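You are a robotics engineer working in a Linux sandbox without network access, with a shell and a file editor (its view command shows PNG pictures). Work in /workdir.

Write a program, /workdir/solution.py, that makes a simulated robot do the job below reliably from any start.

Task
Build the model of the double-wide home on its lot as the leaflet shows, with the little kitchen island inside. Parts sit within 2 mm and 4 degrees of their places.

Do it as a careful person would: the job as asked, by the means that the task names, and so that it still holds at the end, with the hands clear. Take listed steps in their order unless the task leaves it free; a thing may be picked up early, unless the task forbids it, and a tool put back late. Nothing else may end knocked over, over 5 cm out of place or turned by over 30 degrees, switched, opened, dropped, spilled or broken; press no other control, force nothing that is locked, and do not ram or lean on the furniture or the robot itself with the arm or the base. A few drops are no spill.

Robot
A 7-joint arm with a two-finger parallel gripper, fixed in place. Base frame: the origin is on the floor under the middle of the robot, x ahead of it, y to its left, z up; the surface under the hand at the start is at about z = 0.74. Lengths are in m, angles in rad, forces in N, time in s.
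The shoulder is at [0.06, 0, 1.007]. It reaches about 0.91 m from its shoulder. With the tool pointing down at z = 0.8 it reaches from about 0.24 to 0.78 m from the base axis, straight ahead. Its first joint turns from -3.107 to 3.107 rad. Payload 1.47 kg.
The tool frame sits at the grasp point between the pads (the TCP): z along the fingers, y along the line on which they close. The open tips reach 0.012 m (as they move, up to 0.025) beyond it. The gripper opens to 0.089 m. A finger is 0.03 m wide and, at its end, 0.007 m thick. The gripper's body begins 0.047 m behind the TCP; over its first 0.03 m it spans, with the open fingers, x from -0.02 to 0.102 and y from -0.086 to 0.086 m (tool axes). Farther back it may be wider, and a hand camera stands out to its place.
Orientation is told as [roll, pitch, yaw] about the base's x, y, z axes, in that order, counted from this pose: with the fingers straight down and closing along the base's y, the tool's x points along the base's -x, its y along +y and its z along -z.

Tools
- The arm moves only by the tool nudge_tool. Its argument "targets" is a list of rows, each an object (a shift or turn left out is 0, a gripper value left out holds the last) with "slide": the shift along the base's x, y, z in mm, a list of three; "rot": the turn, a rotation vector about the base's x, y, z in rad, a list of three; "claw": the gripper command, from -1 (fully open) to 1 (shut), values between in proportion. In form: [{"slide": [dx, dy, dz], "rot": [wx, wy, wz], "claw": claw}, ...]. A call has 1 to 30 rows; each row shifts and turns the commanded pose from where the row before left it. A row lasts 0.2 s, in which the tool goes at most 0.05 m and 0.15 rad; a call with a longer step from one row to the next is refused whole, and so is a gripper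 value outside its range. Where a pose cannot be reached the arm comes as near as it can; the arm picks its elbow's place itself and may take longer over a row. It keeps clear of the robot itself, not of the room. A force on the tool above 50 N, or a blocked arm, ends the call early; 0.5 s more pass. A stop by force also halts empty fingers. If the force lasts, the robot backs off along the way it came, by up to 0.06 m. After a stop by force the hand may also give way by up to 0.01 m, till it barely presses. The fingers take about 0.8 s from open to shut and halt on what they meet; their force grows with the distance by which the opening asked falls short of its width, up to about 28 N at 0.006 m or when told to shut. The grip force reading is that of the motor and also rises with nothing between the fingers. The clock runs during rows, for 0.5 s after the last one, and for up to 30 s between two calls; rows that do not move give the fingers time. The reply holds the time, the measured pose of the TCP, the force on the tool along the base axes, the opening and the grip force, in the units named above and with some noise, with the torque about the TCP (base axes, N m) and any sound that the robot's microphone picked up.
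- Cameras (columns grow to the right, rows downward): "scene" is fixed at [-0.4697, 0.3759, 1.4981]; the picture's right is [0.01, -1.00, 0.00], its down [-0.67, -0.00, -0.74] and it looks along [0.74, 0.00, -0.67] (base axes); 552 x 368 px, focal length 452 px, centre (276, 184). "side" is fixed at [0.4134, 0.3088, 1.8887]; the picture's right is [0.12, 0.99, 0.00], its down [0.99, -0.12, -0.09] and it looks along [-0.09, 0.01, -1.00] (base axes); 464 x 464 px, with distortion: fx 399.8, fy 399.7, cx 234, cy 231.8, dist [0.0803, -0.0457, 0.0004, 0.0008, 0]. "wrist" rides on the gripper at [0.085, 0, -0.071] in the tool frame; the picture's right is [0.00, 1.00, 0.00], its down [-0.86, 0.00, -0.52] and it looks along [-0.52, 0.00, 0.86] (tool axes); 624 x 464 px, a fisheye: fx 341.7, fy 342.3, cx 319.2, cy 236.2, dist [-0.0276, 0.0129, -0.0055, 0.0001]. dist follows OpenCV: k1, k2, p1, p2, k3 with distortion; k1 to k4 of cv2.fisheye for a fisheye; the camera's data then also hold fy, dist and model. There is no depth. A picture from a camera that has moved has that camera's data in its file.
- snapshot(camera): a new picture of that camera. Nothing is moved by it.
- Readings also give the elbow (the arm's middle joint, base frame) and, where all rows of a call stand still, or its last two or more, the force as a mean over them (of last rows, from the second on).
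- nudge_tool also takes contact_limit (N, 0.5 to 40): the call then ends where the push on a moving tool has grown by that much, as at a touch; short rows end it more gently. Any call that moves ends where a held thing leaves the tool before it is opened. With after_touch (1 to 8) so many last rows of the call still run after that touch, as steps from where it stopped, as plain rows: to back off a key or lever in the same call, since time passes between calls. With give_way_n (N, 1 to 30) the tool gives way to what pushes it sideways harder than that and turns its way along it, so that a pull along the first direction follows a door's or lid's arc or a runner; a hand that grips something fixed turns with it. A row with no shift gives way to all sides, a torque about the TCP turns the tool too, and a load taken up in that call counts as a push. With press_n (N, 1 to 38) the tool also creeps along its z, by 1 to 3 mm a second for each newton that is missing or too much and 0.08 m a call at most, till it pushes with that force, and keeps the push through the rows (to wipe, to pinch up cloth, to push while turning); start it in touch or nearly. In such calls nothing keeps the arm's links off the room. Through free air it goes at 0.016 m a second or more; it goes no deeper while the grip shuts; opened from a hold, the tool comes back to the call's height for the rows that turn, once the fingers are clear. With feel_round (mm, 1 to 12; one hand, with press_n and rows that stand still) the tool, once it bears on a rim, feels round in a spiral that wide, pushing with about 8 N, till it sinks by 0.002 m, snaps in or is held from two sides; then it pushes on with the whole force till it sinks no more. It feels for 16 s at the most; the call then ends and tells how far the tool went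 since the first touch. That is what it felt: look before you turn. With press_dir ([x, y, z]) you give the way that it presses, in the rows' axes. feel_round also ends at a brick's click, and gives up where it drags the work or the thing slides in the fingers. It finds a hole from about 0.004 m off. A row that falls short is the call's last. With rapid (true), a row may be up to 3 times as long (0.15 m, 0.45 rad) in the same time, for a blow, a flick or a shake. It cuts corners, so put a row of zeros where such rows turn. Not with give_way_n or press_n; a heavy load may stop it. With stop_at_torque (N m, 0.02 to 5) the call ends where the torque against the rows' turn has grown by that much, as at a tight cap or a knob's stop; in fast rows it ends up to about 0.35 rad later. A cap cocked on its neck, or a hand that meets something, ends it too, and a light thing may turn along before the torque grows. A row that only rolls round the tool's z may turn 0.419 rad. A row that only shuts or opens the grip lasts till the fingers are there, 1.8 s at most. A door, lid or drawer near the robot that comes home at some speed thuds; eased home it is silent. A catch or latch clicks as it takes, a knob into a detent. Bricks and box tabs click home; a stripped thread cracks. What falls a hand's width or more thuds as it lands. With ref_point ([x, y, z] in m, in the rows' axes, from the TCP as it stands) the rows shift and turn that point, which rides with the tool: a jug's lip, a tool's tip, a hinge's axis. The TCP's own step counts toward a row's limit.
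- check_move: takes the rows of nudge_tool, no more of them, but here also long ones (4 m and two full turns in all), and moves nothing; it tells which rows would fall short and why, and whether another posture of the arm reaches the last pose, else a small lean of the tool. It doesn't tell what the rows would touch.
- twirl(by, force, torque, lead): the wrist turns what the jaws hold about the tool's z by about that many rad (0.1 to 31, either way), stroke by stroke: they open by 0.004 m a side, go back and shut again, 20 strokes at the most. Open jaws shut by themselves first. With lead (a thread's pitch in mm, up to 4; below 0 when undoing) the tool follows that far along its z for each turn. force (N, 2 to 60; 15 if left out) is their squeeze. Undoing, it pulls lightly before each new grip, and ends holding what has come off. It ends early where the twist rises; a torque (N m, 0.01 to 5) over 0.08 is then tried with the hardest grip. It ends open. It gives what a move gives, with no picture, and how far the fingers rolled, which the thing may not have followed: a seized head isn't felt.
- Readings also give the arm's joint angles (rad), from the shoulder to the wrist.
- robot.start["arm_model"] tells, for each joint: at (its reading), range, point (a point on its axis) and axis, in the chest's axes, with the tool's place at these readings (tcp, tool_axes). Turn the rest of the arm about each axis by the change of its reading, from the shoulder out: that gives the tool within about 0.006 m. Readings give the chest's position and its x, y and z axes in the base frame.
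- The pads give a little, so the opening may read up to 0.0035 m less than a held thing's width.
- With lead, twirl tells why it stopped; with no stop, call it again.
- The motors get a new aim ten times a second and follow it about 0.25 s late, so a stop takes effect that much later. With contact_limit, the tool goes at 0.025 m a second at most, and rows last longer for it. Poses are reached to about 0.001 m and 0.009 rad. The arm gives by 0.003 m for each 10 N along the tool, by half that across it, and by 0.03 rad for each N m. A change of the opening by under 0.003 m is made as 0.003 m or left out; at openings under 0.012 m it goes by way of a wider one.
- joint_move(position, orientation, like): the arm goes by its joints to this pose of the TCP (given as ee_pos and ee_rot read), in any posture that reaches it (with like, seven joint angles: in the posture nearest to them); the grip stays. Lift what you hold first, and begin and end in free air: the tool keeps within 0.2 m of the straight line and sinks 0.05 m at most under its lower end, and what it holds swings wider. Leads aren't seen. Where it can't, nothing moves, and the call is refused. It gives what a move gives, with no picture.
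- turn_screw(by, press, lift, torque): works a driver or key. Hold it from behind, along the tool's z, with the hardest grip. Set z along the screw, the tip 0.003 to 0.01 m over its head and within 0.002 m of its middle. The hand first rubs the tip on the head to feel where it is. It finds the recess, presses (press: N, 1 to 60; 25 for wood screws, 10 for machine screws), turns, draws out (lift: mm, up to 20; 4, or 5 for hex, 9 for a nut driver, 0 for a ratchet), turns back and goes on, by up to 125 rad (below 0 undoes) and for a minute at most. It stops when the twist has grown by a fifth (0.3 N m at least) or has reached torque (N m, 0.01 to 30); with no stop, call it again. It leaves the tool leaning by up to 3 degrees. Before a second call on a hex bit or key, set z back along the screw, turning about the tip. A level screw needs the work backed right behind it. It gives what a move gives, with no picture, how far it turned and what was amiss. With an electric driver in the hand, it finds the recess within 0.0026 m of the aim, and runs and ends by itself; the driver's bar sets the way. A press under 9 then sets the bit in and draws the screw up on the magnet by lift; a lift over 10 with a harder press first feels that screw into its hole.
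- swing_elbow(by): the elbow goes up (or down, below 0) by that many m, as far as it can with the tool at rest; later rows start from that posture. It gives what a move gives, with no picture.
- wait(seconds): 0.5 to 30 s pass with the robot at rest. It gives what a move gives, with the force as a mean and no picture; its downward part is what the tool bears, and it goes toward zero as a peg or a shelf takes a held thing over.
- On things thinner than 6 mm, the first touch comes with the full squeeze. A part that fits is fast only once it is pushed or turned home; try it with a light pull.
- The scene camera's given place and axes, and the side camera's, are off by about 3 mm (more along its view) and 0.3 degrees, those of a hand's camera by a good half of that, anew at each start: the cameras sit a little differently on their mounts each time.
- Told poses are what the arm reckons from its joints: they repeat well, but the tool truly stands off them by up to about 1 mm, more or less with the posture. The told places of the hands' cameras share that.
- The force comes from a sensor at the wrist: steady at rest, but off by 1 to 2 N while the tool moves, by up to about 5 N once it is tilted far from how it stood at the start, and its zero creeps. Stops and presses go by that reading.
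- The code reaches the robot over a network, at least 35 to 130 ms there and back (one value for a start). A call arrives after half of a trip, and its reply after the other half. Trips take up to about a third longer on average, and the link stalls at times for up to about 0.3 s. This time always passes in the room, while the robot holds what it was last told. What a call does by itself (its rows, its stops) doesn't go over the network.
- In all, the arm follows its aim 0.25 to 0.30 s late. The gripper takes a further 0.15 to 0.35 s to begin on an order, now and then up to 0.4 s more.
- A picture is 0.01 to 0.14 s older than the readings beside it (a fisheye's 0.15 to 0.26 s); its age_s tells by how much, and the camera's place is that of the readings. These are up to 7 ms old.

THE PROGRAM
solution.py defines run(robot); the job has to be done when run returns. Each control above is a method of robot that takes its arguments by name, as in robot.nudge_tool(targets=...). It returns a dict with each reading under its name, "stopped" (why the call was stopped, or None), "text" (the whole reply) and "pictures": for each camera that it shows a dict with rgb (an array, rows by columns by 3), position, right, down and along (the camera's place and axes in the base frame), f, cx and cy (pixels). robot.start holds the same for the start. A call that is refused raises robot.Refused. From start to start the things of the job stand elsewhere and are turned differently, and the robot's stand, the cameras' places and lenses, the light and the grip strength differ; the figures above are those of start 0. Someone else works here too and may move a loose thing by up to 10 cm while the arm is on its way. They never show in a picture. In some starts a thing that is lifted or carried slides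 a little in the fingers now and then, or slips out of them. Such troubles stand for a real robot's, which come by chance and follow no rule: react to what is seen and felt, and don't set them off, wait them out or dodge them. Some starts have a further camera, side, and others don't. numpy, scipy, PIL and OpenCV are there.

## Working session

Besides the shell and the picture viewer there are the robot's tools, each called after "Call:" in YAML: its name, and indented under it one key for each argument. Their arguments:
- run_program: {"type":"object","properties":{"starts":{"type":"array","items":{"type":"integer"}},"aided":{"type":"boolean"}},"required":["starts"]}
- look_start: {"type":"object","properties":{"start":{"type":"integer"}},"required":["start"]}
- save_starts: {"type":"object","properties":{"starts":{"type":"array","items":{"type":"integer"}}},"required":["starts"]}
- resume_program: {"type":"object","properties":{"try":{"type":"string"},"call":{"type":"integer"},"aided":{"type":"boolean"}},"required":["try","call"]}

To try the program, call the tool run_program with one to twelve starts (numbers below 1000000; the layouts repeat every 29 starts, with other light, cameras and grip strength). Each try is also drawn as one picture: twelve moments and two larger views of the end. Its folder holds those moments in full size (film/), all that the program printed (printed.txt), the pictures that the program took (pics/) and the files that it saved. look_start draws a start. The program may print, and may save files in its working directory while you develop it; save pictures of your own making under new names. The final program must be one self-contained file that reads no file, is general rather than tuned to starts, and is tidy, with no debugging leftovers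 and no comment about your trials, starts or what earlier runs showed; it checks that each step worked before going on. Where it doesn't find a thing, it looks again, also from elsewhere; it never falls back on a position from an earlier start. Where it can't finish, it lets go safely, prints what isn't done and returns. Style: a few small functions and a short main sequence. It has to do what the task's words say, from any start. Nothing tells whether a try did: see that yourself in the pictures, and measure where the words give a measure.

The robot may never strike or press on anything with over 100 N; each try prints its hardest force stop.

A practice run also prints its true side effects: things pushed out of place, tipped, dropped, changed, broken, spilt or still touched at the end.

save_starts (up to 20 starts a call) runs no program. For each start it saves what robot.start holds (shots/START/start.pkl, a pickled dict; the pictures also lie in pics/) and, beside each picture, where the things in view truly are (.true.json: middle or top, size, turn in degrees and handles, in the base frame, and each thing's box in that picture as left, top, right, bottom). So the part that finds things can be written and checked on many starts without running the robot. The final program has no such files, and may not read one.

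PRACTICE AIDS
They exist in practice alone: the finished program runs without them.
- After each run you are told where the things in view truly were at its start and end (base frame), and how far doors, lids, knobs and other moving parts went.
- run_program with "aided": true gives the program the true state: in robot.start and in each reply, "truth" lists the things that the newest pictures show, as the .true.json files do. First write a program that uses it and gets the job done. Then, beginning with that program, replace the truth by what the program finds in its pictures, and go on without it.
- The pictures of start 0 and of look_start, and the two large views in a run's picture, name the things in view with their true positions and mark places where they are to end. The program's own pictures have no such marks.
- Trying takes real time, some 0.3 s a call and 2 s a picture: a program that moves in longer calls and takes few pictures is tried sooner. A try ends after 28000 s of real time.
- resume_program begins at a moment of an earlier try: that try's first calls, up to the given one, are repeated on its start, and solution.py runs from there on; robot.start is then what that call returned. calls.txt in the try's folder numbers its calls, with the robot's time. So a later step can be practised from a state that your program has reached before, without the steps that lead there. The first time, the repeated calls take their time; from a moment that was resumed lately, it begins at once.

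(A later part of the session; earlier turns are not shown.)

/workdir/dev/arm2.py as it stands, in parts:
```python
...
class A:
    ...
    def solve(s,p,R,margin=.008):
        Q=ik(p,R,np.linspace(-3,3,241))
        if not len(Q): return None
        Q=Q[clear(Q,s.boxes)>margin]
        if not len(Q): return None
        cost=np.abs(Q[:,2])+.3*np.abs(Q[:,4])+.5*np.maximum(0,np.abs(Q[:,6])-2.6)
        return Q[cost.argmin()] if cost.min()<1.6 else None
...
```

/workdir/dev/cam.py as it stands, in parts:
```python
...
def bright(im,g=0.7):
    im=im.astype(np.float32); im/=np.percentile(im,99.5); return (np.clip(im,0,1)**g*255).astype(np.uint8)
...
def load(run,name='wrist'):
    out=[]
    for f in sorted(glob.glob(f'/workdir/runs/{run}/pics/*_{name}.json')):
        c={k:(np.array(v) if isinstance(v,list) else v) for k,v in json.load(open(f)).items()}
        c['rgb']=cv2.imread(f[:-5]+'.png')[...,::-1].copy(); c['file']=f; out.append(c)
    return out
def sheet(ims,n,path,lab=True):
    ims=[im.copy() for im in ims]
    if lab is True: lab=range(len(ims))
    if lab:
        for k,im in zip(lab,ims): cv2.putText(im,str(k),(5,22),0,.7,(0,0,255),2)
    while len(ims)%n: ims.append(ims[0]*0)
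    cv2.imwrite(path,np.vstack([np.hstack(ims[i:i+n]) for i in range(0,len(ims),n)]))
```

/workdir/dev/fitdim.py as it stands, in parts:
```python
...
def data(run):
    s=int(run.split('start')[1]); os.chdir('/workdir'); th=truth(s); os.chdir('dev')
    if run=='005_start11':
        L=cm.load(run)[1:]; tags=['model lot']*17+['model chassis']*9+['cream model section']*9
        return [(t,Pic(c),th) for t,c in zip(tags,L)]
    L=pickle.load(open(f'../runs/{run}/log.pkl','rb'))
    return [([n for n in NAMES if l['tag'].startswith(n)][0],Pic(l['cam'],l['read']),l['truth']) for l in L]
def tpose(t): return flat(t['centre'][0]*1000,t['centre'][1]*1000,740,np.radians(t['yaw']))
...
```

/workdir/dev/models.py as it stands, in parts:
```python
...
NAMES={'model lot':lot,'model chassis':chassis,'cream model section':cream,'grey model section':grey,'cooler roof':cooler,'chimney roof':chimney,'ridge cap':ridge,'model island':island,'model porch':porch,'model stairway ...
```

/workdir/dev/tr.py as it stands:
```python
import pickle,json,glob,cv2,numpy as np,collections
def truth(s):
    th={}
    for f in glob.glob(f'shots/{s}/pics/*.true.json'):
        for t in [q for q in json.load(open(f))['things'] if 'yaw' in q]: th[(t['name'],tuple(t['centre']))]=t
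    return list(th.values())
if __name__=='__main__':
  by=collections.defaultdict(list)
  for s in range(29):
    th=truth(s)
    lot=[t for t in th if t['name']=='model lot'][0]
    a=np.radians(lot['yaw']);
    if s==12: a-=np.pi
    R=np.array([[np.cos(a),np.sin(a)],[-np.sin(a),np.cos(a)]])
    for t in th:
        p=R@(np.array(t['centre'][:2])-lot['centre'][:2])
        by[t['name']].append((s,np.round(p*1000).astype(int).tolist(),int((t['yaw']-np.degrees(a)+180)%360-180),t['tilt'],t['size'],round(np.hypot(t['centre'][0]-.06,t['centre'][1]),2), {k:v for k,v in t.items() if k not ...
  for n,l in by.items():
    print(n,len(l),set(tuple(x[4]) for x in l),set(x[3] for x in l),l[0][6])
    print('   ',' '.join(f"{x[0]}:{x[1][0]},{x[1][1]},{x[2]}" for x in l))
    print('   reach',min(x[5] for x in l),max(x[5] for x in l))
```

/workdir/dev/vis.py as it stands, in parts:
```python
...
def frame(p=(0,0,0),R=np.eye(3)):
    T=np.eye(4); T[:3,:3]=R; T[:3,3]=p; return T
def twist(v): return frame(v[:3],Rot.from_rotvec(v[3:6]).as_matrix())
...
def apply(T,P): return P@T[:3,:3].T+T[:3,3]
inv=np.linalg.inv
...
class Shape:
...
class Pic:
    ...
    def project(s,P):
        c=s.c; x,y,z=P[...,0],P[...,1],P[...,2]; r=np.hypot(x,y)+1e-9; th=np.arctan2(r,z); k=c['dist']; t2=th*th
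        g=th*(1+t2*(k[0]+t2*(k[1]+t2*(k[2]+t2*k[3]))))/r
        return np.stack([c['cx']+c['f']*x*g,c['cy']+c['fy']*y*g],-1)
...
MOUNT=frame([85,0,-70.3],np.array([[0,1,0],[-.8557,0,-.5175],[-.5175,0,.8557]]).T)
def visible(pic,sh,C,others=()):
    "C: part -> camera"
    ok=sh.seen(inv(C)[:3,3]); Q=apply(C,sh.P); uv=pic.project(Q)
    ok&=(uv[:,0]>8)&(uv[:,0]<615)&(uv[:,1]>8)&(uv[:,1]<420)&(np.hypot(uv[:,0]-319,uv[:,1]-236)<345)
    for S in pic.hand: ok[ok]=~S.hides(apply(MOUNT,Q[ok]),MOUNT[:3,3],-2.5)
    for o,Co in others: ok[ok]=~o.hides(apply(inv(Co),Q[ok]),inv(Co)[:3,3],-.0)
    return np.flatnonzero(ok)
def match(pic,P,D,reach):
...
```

View /workdir/view/a.png

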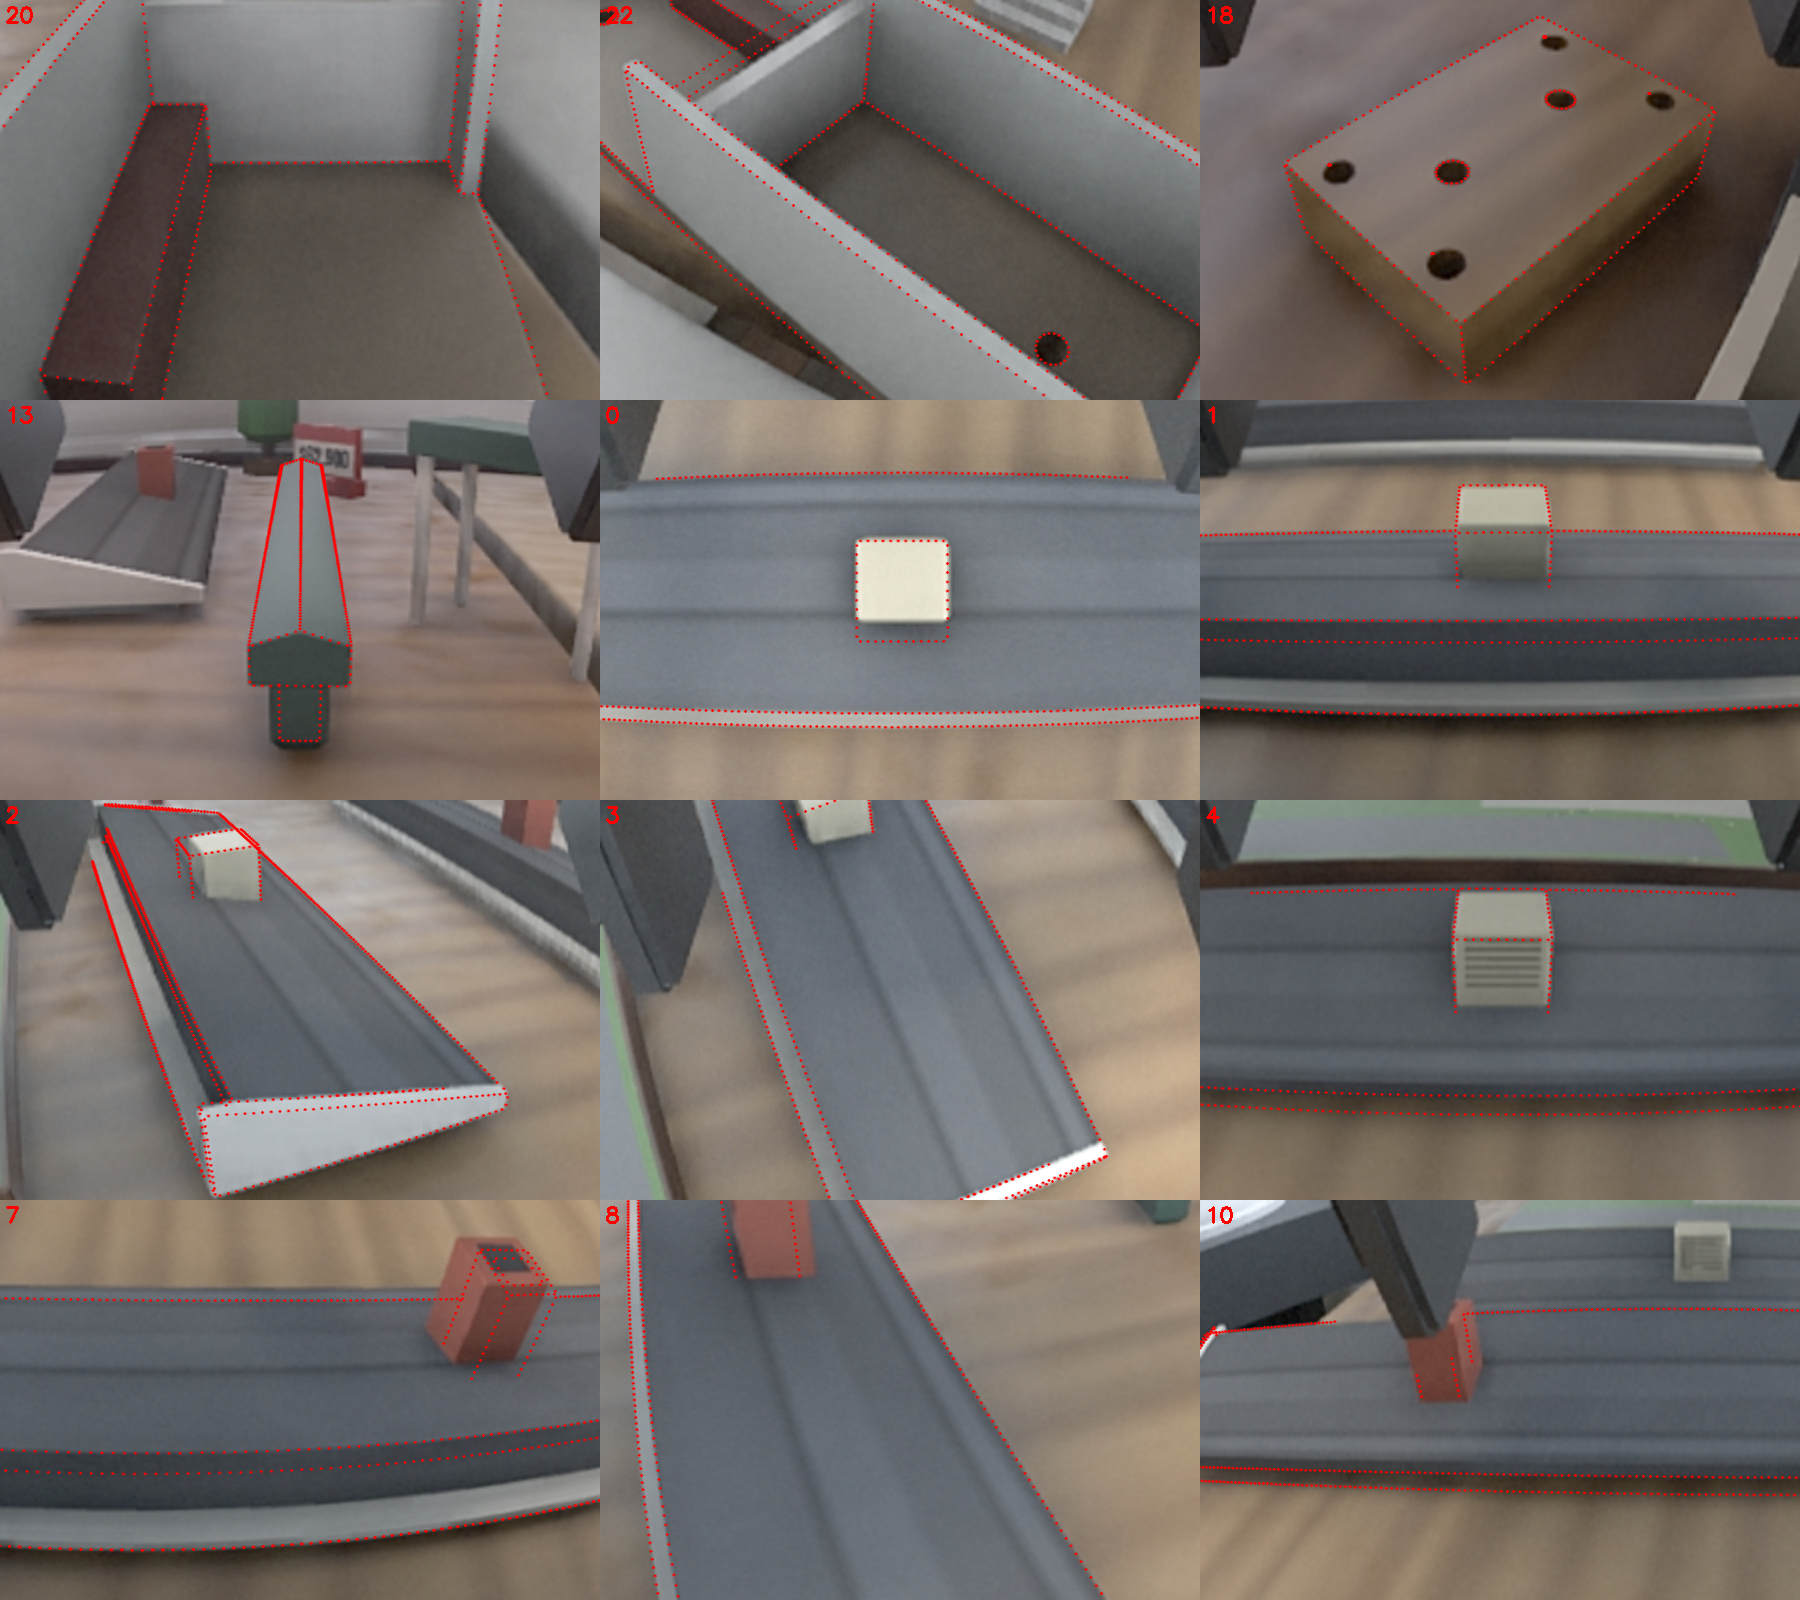

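```bash
cd /workdir/dev; cat > t1.py <<'E'
import pickle
from vis import *
np.set_printoptions(suppress=True,linewidth=170,precision=2)
R0=np.diag([-1.,1,-1])
for run in ['007_start14','007_start24']:
    L=pickle.load(open(f'../runs/{run}/log.pkl','rb'))
    print(run,L[0]['read']['ee_pos'],L[0]['read']['ee_rot'],L[0]['cam']['position'],L[0]['cam']['right'],L[0]['read']['joint angles'],L[0]['read']['opening'])
    for l in L[::2]:
        r=l['read']; T=frame(np.array(r['ee_pos'])*1000,Rot.from_euler('xyz',r['ee_rot']).as_matrix()@R0); C=Pic(l['cam']).T
        M=frame(MOUNT[:3,3],Rot.from_matrix(MOUNT[:3,:3]).as_matrix())
        D=inv(T@M)@C; W=C[:3,3]-(T@M)[:3,3]
        print(np.array(r['joint angles']),'cam',D[:3,3],Rot.from_matrix(D[:3,:3]).as_rotvec()*1000,'world',W,Rot.from_matrix(C[:3,:3]@(T@M)[:3,:3].T).as_rotvec()*1000, 'mean',l['cam']['rgb'].mean().round())
E
python3 t1.py
```

```text
007_start14 [0.3514, 0.4482, 0.8046] [0.0, 0.459, 1.466] [0.35 0.4  0.9 ] [-0.99  0.1   0.  ] [1.086, 0.749, -0.021, 1.417, -0.161, 1.403, 2.803] 0.0888
[ 1.09  0.75 -0.02  1.42 -0.16  1.4   2.8 ] cam [ 1.07 -0.25  0.56] [-0.8   0.41 -3.02] world [-1.09 -0.09 -0.58] [0.81 0.07 3.05] mean 50.0
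[0.92 0.53 0.02 1.75 0.05 1.1  0.23] cam [-0.87  0.12  0.37] [ 1.24  0.02 -1.79] world [-0.82  0.45 -0.18] [ 1.75 -0.17  1.28] mean 63.0
[ 1.02  0.41  0.06  1.97 -0.32  0.89 -0.96] cam [-0.26 -0.79 -0.68] [ 0.63  1.11 -0.14] world [-0.86  0.64 -0.08] [ 0.92 -0.13  0.88] mean 62.0
[-0.96  0.39  0.02  2.19 -0.25  0.35 -2.6 ] cam [-1.18 -0.86 -0.32] [ 1.09  2.29 -1.27] world [-1.37  0.45 -0.38] [ 1.26 -0.36  2.52] mean 72.0
[-1.24  0.5  -0.01  2.13 -1.71 -0.4  -2.09] cam [-0.26 -1.06 -1.02] [0.73 1.61 0.67] world [-1.34  0.41 -0.52] [1.48 0.03 1.17] mean 76.0
[-0.77  0.4  -0.03  2.14 -0.99  0.67 -1.06] cam [-1.24 -0.23  0.32] [ 1.25  3.68 -1.22] world [-1.18  0.42 -0.34] [ 0.89 -1.    3.85] mean 51.0
[-0.84  0.79 -0.02  1.4  -0.18  1.51 -0.3 ] cam [ 0.46 -0.13  0.77] [-0.39  1.97 -1.59] world [-0.78 -0.11 -0.44] [0.72 0.06 2.46] mean 75.0
[-1.    0.38  0.02  2.1   0.39  0.63  1.55] cam [ 0.59 -0.93 -0.53] [ 0.49  2.07 -1.87] world [-1.16  0.27 -0.28] [-0.01  0.5   2.79] mean 72.0
[-0.78  0.82 -0.09  1.33 -0.1   1.43  2.8 ] cam [-0.19 -1.08 -0.12] [ 0.12  2.06 -2.29] world [-1.05  0.35  0.03] [ 1.7  -0.76  2.45] mean 68.0
[ 0.95  0.56 -0.01  1.78  0.34  0.74  1.73] cam [1.23 0.09 0.64] [ 0.69  0.81 -1.41] world [-1.32 -0.19 -0.38] [-0.37 -0.72  1.56] mean 75.0
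[0.81 0.85 0.03 1.32 0.51 1.31 0.85] cam [-0.06 -0.23  1.41] [ 0.14  3.19 -1.29] world [-1.13  0.34 -0.8 ] [-0.2  -0.09  3.44] mean 77.0
[ 1.07  0.7   0.    1.49 -0.23  1.09 -0.92] cam [-0.33 -1.04 -0.49] [ 0.37  2.29 -2.42] world [-0.84  0.76 -0.38] [0.28 0.27 3.34] mean 84.0
[ 1.15  0.63  0.01  1.76 -0.83  0.84 -1.15] cam [-0.2  -0.72 -0.95] [0.33 2.76 0.1 ] world [-1.18  0.09 -0.24] [1.3  0.02 2.46] mean 93.0
[ 0.97  0.5   0.06  1.91 -0.27  0.54 -2.44] cam [ 0.51 -1.55 -0.44] [-1.04  3.93 -1.01] world [-1.47 -0.29 -0.78] [2.3  0.18 3.49] mean 83.0
007_start24 [0.6115, -0.0549, 0.8165] [-0.004, -0.59, 0.038] [ 0.5  -0.06  0.83] [-0.04  1.   -0.  ] [-0.414, 0.389, 0.127, 2.278, -1.037, -0.161, -2.417] 0.0888
[-0.41  0.39  0.13  2.28 -1.04 -0.16 -2.42] cam [-1.43  0.2   0.49] [1.12 0.27 1.63] world [ 0.57 -1.41 -0.02] [ 1.55  1.18 -0.45] mean 53.0
[-0.33  0.72  0.03  1.6   0.48  1.04 -2.2 ] cam [0.25 0.32 0.27] [-0.17  0.1  -0.48] world [ 0.26 -0.34 -0.24] [-0.17 -0.07  0.49] mean 56.0
[-0.03  0.63 -0.    1.58 -0.2   1.11 -0.74] cam [ 0.76 -0.21  0.04] [ 0.38  0.56 -1.72] world [ 0.64 -0.43 -0.18] [0.84 0.34 1.61] mean 55.0
[-0.13  0.66 -0.03  1.52  0.17  1.17  0.52] cam [-0.53 -0.75 -0.49] [-0.98  0.61 -0.88] world [ 1.   -0.21 -0.18] [0.81 0.58 1.05] mean 55.0
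[-0.14  0.45 -0.    1.94  0.34  0.65  1.92] cam [-0.89 -0.02 -0.05] [ 0.1   1.86 -0.97] world [ 0.62 -0.64  0.02] [0.37 0.52 1.99] mean 58.0
[-0.04  1.31 -0.12  0.49  0.06  1.8   3.01] cam [-0.15  0.71  0.24] [ 1.33  1.01 -0.32] world [ 0.73 -0.12 -0.18] [0.93 1.36 0.41] mean 50.0
[-0.05  0.52  0.01  1.84  0.33  0.82  1.3 ] cam [-0.48 -0.6  -0.35] [-1.37  0.32 -1.21] world [ 0.48 -0.67 -0.18] [ 1.37 -0.63  1.08] mean 53.0
[-0.12  0.92 -0.01  1.2   0.36  1.52  0.56] cam [-0.23 -0.56 -1.02] [-0.68 -1.4  -0.8 ] world [ 0.99 -0.65 -0.09] [ 1.41 -0.45 -0.94] mean 47.0
[ 0.11  0.52 -0.01  1.83 -0.32  0.84 -1.25] cam [ 0.54 -0.18  0.21] [ 2.35  1.27 -0.52] world [ 0.54 -0.02 -0.28] [ 2.35 -0.54  1.26] mean 43.0
[ 1.35  0.73  0.04  1.57 -0.34  0.88 -1.31] cam [-0.26  0.34  0.16] [1.19 2.21 1.18] world [ 0.29 -0.33  0.12] [2.61 0.62 0.72] mean 40.0
[ 1.35  0.94 -0.01  1.03  0.01  1.41  0.  ] cam [0.44 0.02 0.14] [ 1.07  1.66 -1.04] world [ 0.4  -0.21 -0.08] [ 0.95 -0.66  1.91] mean 45.0
```

```bash
cd /workdir/dev; cat > t2.py <<'E'
from fitdim import *
R0=np.diag([-1.,1,-1])
def test(run,name,mode,over={}):
    D=data(run); V=[(i,p,th) for i,(t,p,th) in enumerate(D) if t==name]
    f=NAMES[name]; sh=Shape(*f(**over),step=1.5); T0=tpose([t for t in V[0][2] if t['name']==name][0])
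    x=np.zeros(18+6*len(V)); a,b={'tool':(1,1e-3),'world':(1e-3,1),'both':(1,1)}[mode]
    sig=np.r_[[2,2,1.5,.002,.002,.02],a*np.array([1.5]*3+[.003]*3),b*np.array([1.5]*3+[.003]*3),([.3]*3+[.0007]*3)*len(V)]
    def cam(p,x,k):
        T=p.T.copy(); T[:3,3]+=x[12:15]; T[:3,:3]=Rot.from_rotvec(x[15:18]).as_matrix()@T[:3,:3]
        return T@twist(x[6:12])@twist(x[18+6*k:24+6*k])
    Cs=lambda x:[inv(cam(p,x,k))@T0@twist(x[:6]) for k,(i,p,th) in enumerate(V)]
    for it,reach in enumerate((6,5,4,3,2.5,2,1.5,1.5)):
        ms=[]
        for (i,p,th),C in zip(V,Cs(x)):
            v=visible(p,sh,C); ms.append((v,*match(p,apply(C,sh.P[v]),sh.D[v]@C[:3,:3].T,reach)))
        res=lambda x:np.concatenate([((p.project(apply(C,sh.P[v]))-q)*nn).sum(1) for (i,p,th),C,(v,q,nn,w) in zip(V,Cs(x),ms)])
        w=np.concatenate([m[3] for m in ms]); r=res(x); J=np.stack([(res(x+np.eye(len(x))[k]*sig[k]*.01)-r)/.01 for k in range(len(x))],1); d=np.zeros(len(x))
        for _ in range(6):
            W=w/(1+((r+J@d)/(reach*.25))**2); d=-np.linalg.solve(J.T@(J*W[:,None])+np.eye(len(x)),J.T@(W*r)+x/sig)
        x=x+d*sig
    pv=x[18:].reshape(-1,6)
    print(name[:12],mode,len(V),'pose',x[:3],'he',x[6:9],x[9:12]*1000,'w',x[12:15],x[15:18]*1000,'rms',pv[:,:3].std(0),pv[:,3:].std(0)*1000)
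for mode in('tool','world','both'):
    test('007_start14','grey model section',mode); test('007_start14','yard sign',mode,dict(b=8.7,l=21,w=2.8,z0=10.25,z1=27.4,m=20.2))
    test('005_start11','model chassis',mode,dict(rw=18));test('005_start11','cream model section',mode)
    test('005_start11','model lot',mode,dict(h=12,gy0=12.2,gy1=67.7,gr=2.8,oh=20,th=20,nh=20,eh=20,ex=-106,oy=-36.7,ty=-64.5))
E
python3 t2.py
```

```text
grey model s tool 10 pose [-1.51  0.21 -0.46] he [-1.11 -0.41  1.34] [-5.33  2.17  2.21] w [ 0. -0.  0.] [-0. -0. -0.] rms [0.42 0.43 0.5 ] [0.42 0.75 0.8 ]
yard sign tool 11 pose [ 0.76 -0.36  0.34] he [-1.27 -0.41  0.7 ] [-4.24  2.92  1.45] w [ 0. -0. -0.] [-0.  0.  0.] rms [0.47 0.6  0.1 ] [0.39 0.29 0.08]
model chassi tool 9 pose [ 0.73 -0.2   0.77] he [ 1.29 -0.35 -0.86] [-0.03  1.53 -3.83] w [-0. -0. -0.] [-0.  0. -0.] rms [0.23 0.19 0.4 ] [0.19 0.23 0.38]
cream model  tool 9 pose [0.38 0.1  0.13] he [ 1.02 -0.48 -0.94] [ 0.49  2.1  -4.21] w [-0. -0. -0.] [0. 0. 0.] rms [0.43 0.2  0.44] [0.24 0.68 0.52]
model lot tool 17 pose [0.14 1.76 0.22] he [ 1.48 -0.23 -1.64] [ 1.14  0.3  -3.34] w [-0. -0. -0.] [ 0. -0. -0.] rms [0.45 0.37 0.61] [0.61 0.51 0.44]
grey model s world 10 pose [-0.73  0.08  0.25] he [-0.  0.  0.] [-0.  0.  0.] w [ 0.32 -0.2  -0.18] [ 0.03 -0.97 -7.14] rms [0.45 0.41 0.67] [1.04 0.91 1.26]
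yard sign world 11 pose [ 0.34 -0.02  0.27] he [-0.  0.  0.] [-0. -0.  0.] w [ 0.17 -0.1  -0.27] [-4.28 -0.03 -8.59] rms [0.51 0.53 0.16] [0.38 0.33 0.11]
model chassi world 9 pose [ 0.46 -0.16  0.14] he [ 0. -0. -0.] [ 0.  0. -0.] w [-0.25 -0.12 -0.13] [-2.01  2.33  9.34] rms [0.48 0.38 0.43] [0.45 0.42 0.6 ]
cream model  world 9 pose [ 0.28 -0.05 -0.17] he [ 0. -0. -0.] [ 0.  0. -0.] w [-0.15 -0.09  0.18] [-2.04  0.87  9.89] rms [0.49 0.28 0.5 ] [0.35 0.65 0.69]
model lot world 17 pose [-0.23  1.12 -0.53] he [ 0. -0. -0.] [ 0.  0. -0.] w [-0.34 -0.53  0.55] [ 1.57 -1.25  9.93] rms [0.52 0.57 0.68] [0.71 0.74 0.46]
grey model s both 10 pose [-0.9   0.12 -0.25] he [-1.06 -0.43  1.35] [-5.35  2.11  2.25] w [ 0.45 -0.15  0.24] [-0.82 -0.86 -0.76] rms [0.4  0.43 0.51] [0.41 0.74 0.8 ]
yard sign both 11 pose [0.35 0.05 0.2 ] he [-1.19 -0.34  0.79] [-3.7   2.03  1.48] w [ 0.19 -0.06 -0.2 ] [-4.33  0.27  0.42] rms [0.43 0.53 0.1 ] [0.35 0.27 0.09]
model chassi both 9 pose [ 0.34 -0.03  0.38] he [ 1.36 -0.36 -0.87] [-0.    1.84 -4.36] w [-0.16 -0.12 -0.37] [ 0.06  1.62 -1.76] rms [0.21 0.19 0.38] [0.21 0.24 0.35]
cream model  both 9 pose [0.25 0.11 0.05] he [ 0.95 -0.49 -0.93] [ 0.5   1.72 -3.58] w [-0.08 -0.14 -0.05] [0.16 0.43 1.55] rms [0.42 0.19 0.44] [0.25 0.67 0.54]
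model lot both 17 pose [0.16 1.24 0.16] he [ 1.48 -0.19 -1.73] [ 1.12  0.41 -3.56] w [-0.56 -0.45 -0.15] [ 0.38 -1.23 -0.57] rms [0.45 0.36 0.61] [0.6  0.5  0.45]
```

```bash
cd /workdir; cat > dev/t3.py <<'E'
import json,glob,numpy as np,sys,pickle
sys.path.insert(0,'dev')
from tr import truth
for s in range(29):
    al={}
    for f in glob.glob(f'shots/{s}/pics/*.true.json'):
        for t in json.load(open(f))['things']: al[(t['name'],tuple(t.get('centre',t.get('top',[0]))))]=t
    al=list(al.values()); lot=[t for t in al if t['name']=='model lot'][0]
    o=[t for t in al if 'yaw' not in t]
    f=np.round(np.radians(lot['yaw']+90+(180 if s==12 else 0))/(np.pi/4))*np.pi/4; u=np.array([np.cos(f),np.sin(f)]); v=np.array([np.sin(f),-np.cos(f)])
    g=lambda t:(int(1000*v@t['centre'][:2]),int(1000*u@t['centre'][:2]))
    lf=[t for t in al if 'leaf' in t['name'] or 'instr' in t['name']]
    kit=[t for t in al if 'yaw' in t and any(k in t['name'] for k in('model','roof','ridge','canopy','sign')) and t not in lf]
    far=max(kit,key=lambda t:g(t)[1]); 
    print(s,int(np.degrees(f))%360,'lot',g(lot),int((lot['yaw']+90-np.degrees(f)+180)%360-180),'o',[(t['name'][:8],g(t)) for t in o],'leaf',[(g(t),int((t['yaw']+90-np.degrees(f)+180)%360-180)) for t in lf],'far',far['name'][-6:],g(far),'x',min(g(t)[0] for t in kit),max(g(t)[0] for t in kit),'near',min(g(t)[1] for t in kit))
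E
python3 dev/t3.py
```

```text
0 45 lot (56, 446) -1 o [] leaf [] far island (-420, 642) x -420 444 near 409
1 0 lot (64, 351) 7 o [('wide win', (0, 656))] leaf [((-11, 540), 0)] far l tree (440, 548) x -463 501 near 246
2 45 lot (2, 436) -3 o [('wide win', (-50, 755))] leaf [((-41, 638), 0)] far canopy (240, 623) x -504 434 near 415
3 45 lot (46, 452) 0 o [('wide win', (0, 756))] leaf [((9, 632), -1)] far d sign (340, 667) x -467 441 near 415
4 0 lot (-48, 449) 6 o [('wide win', (-100, 756))] leaf [((-98, 639), 0)] far island (-538, 660) x -565 350 near 361
5 45 lot (42, 448) -3 o [] leaf [] far island (-232, 666) x -422 435 near 431
6 0 lot (-45, 382) 2 o [] leaf [] far canopy (213, 591) x -537 341 near 372
7 0 lot (-38, 334) -3 o [('wide win', (-100, 656))] leaf [((-103, 532), 2)] far canopy (224, 539) x -563 400 near 301
8 45 lot (67, 433) 1 o [('wide win', (0, 756))] leaf [((-1, 627), 2)] far l tree (465, 673) x -427 465 near 415
9 0 lot (-47, 405) 0 o [('wide win', (-100, 706))] leaf [((-60, 583), 1)] far canopy (316, 615) x -557 363 near 335
10 0 lot (9, 403) 4 o [('wide win', (-50, 706))] leaf [((-42, 589), 0)] far l tree (254, 618) x -470 408 near 378
11 45 lot (38, 459) 2 o [('wide win', (0, 756))] leaf [((7, 638), 0)] far l tree (428, 643) x -478 452 near 424
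12 45 lot (-3, 432) -173 o [] leaf [((-41, 638), 0)] far airway (-393, 642) x -524 405 near 421
13 0 lot (-3, 397) -7 o [] leaf [((-59, 584), 0)] far canopy (232, 598) x -533 410 near 346
14 0 lot (-5, 384) -2 o [] leaf [((-42, 589), 0)] far  porch (-335, 577) x -504 417 near 348
15 45 lot (44, 437) 5 o [] leaf [((7, 638), 0)] far l tree (296, 669) x -449 470 near 436
16 45 lot (115, 456) 3 o [('wide win', (50, 755))] leaf [((58, 638), 0)] far l tree (324, 641) x -424 550 near 437
17 0 lot (-33, 433) 2 o [('wide win', (-100, 756))] leaf [((-92, 639), 0)] far d sign (204, 671) x -584 390 near 414
18 0 lot (-97, 383) 1 o [('wide win', (-150, 706))] leaf [((-167, 588), 0)] far  porch (-469, 598) x -594 291 near 380
19 0 lot (16, 329) 1 o [('wide win', (-50, 656))] leaf [((-31, 524), 0)] far l tree (429, 570) x -503 429 near 329
20 0 lot (11, 380) -3 o [] leaf [((-45, 581), -2)] far island (-477, 589) x -538 417 near 356
21 45 lot (94, 443) -8 o [('wide win', (50, 755))] leaf [((73, 639), 0)] far canopy (386, 639) x -412 529 near 365
22 45 lot (4, 453) 4 o [] leaf [((-41, 638), 0)] far island (-301, 673) x -451 400 near 415
23 0 lot (108, 341) 3 o [('wide win', (50, 656))] leaf [((77, 528), -2)] far airway (-191, 540) x -388 533 near 298
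24 45 lot (52, 441) -5 o [('wide win', (0, 756))] leaf [((1, 633), 2)] far l tree (405, 665) x -456 483 near 405
25 0 lot (61, 395) -4 o [('wide win', (0, 706))] leaf [((8, 589), 0)] far l tree (362, 615) x -470 459 near 368
26 45 lot (4, 434) 3 o [('wide win', (-50, 755))] leaf [((-74, 629), 1)] far island (-410, 657) x -531 424 near 417
27 45 lot (33, 512) 1 o [('wide win', (0, 806))] leaf [((8, 688), 0)] far canopy (270, 697) x -444 488 near 471
28 0 lot (-92, 392) 1 o [('wide win', (-150, 706))] leaf [((-139, 576), -1)] far  porch (-401, 588) x -565 311 near 372
```

```bash
cd /workdir; python3 - <<'E'
import sys; sys.path.insert(0,'dev')
import pickle,cam as cm,cv2,numpy as np
ims=[]
for s in range(0,29,2):
    d=pickle.load(open(f'shots/{s}/start.pkl','rb'))
    ims.append(cv2.resize(cv2.rotate(cm.bright(d['pictures']['side']['rgb'][...,::-1],.7),cv2.ROTATE_180),(380,380)))
cm.sheet(ims,5,'view/a.png',range(0,29,2))
E
```

```text
(no output)
```

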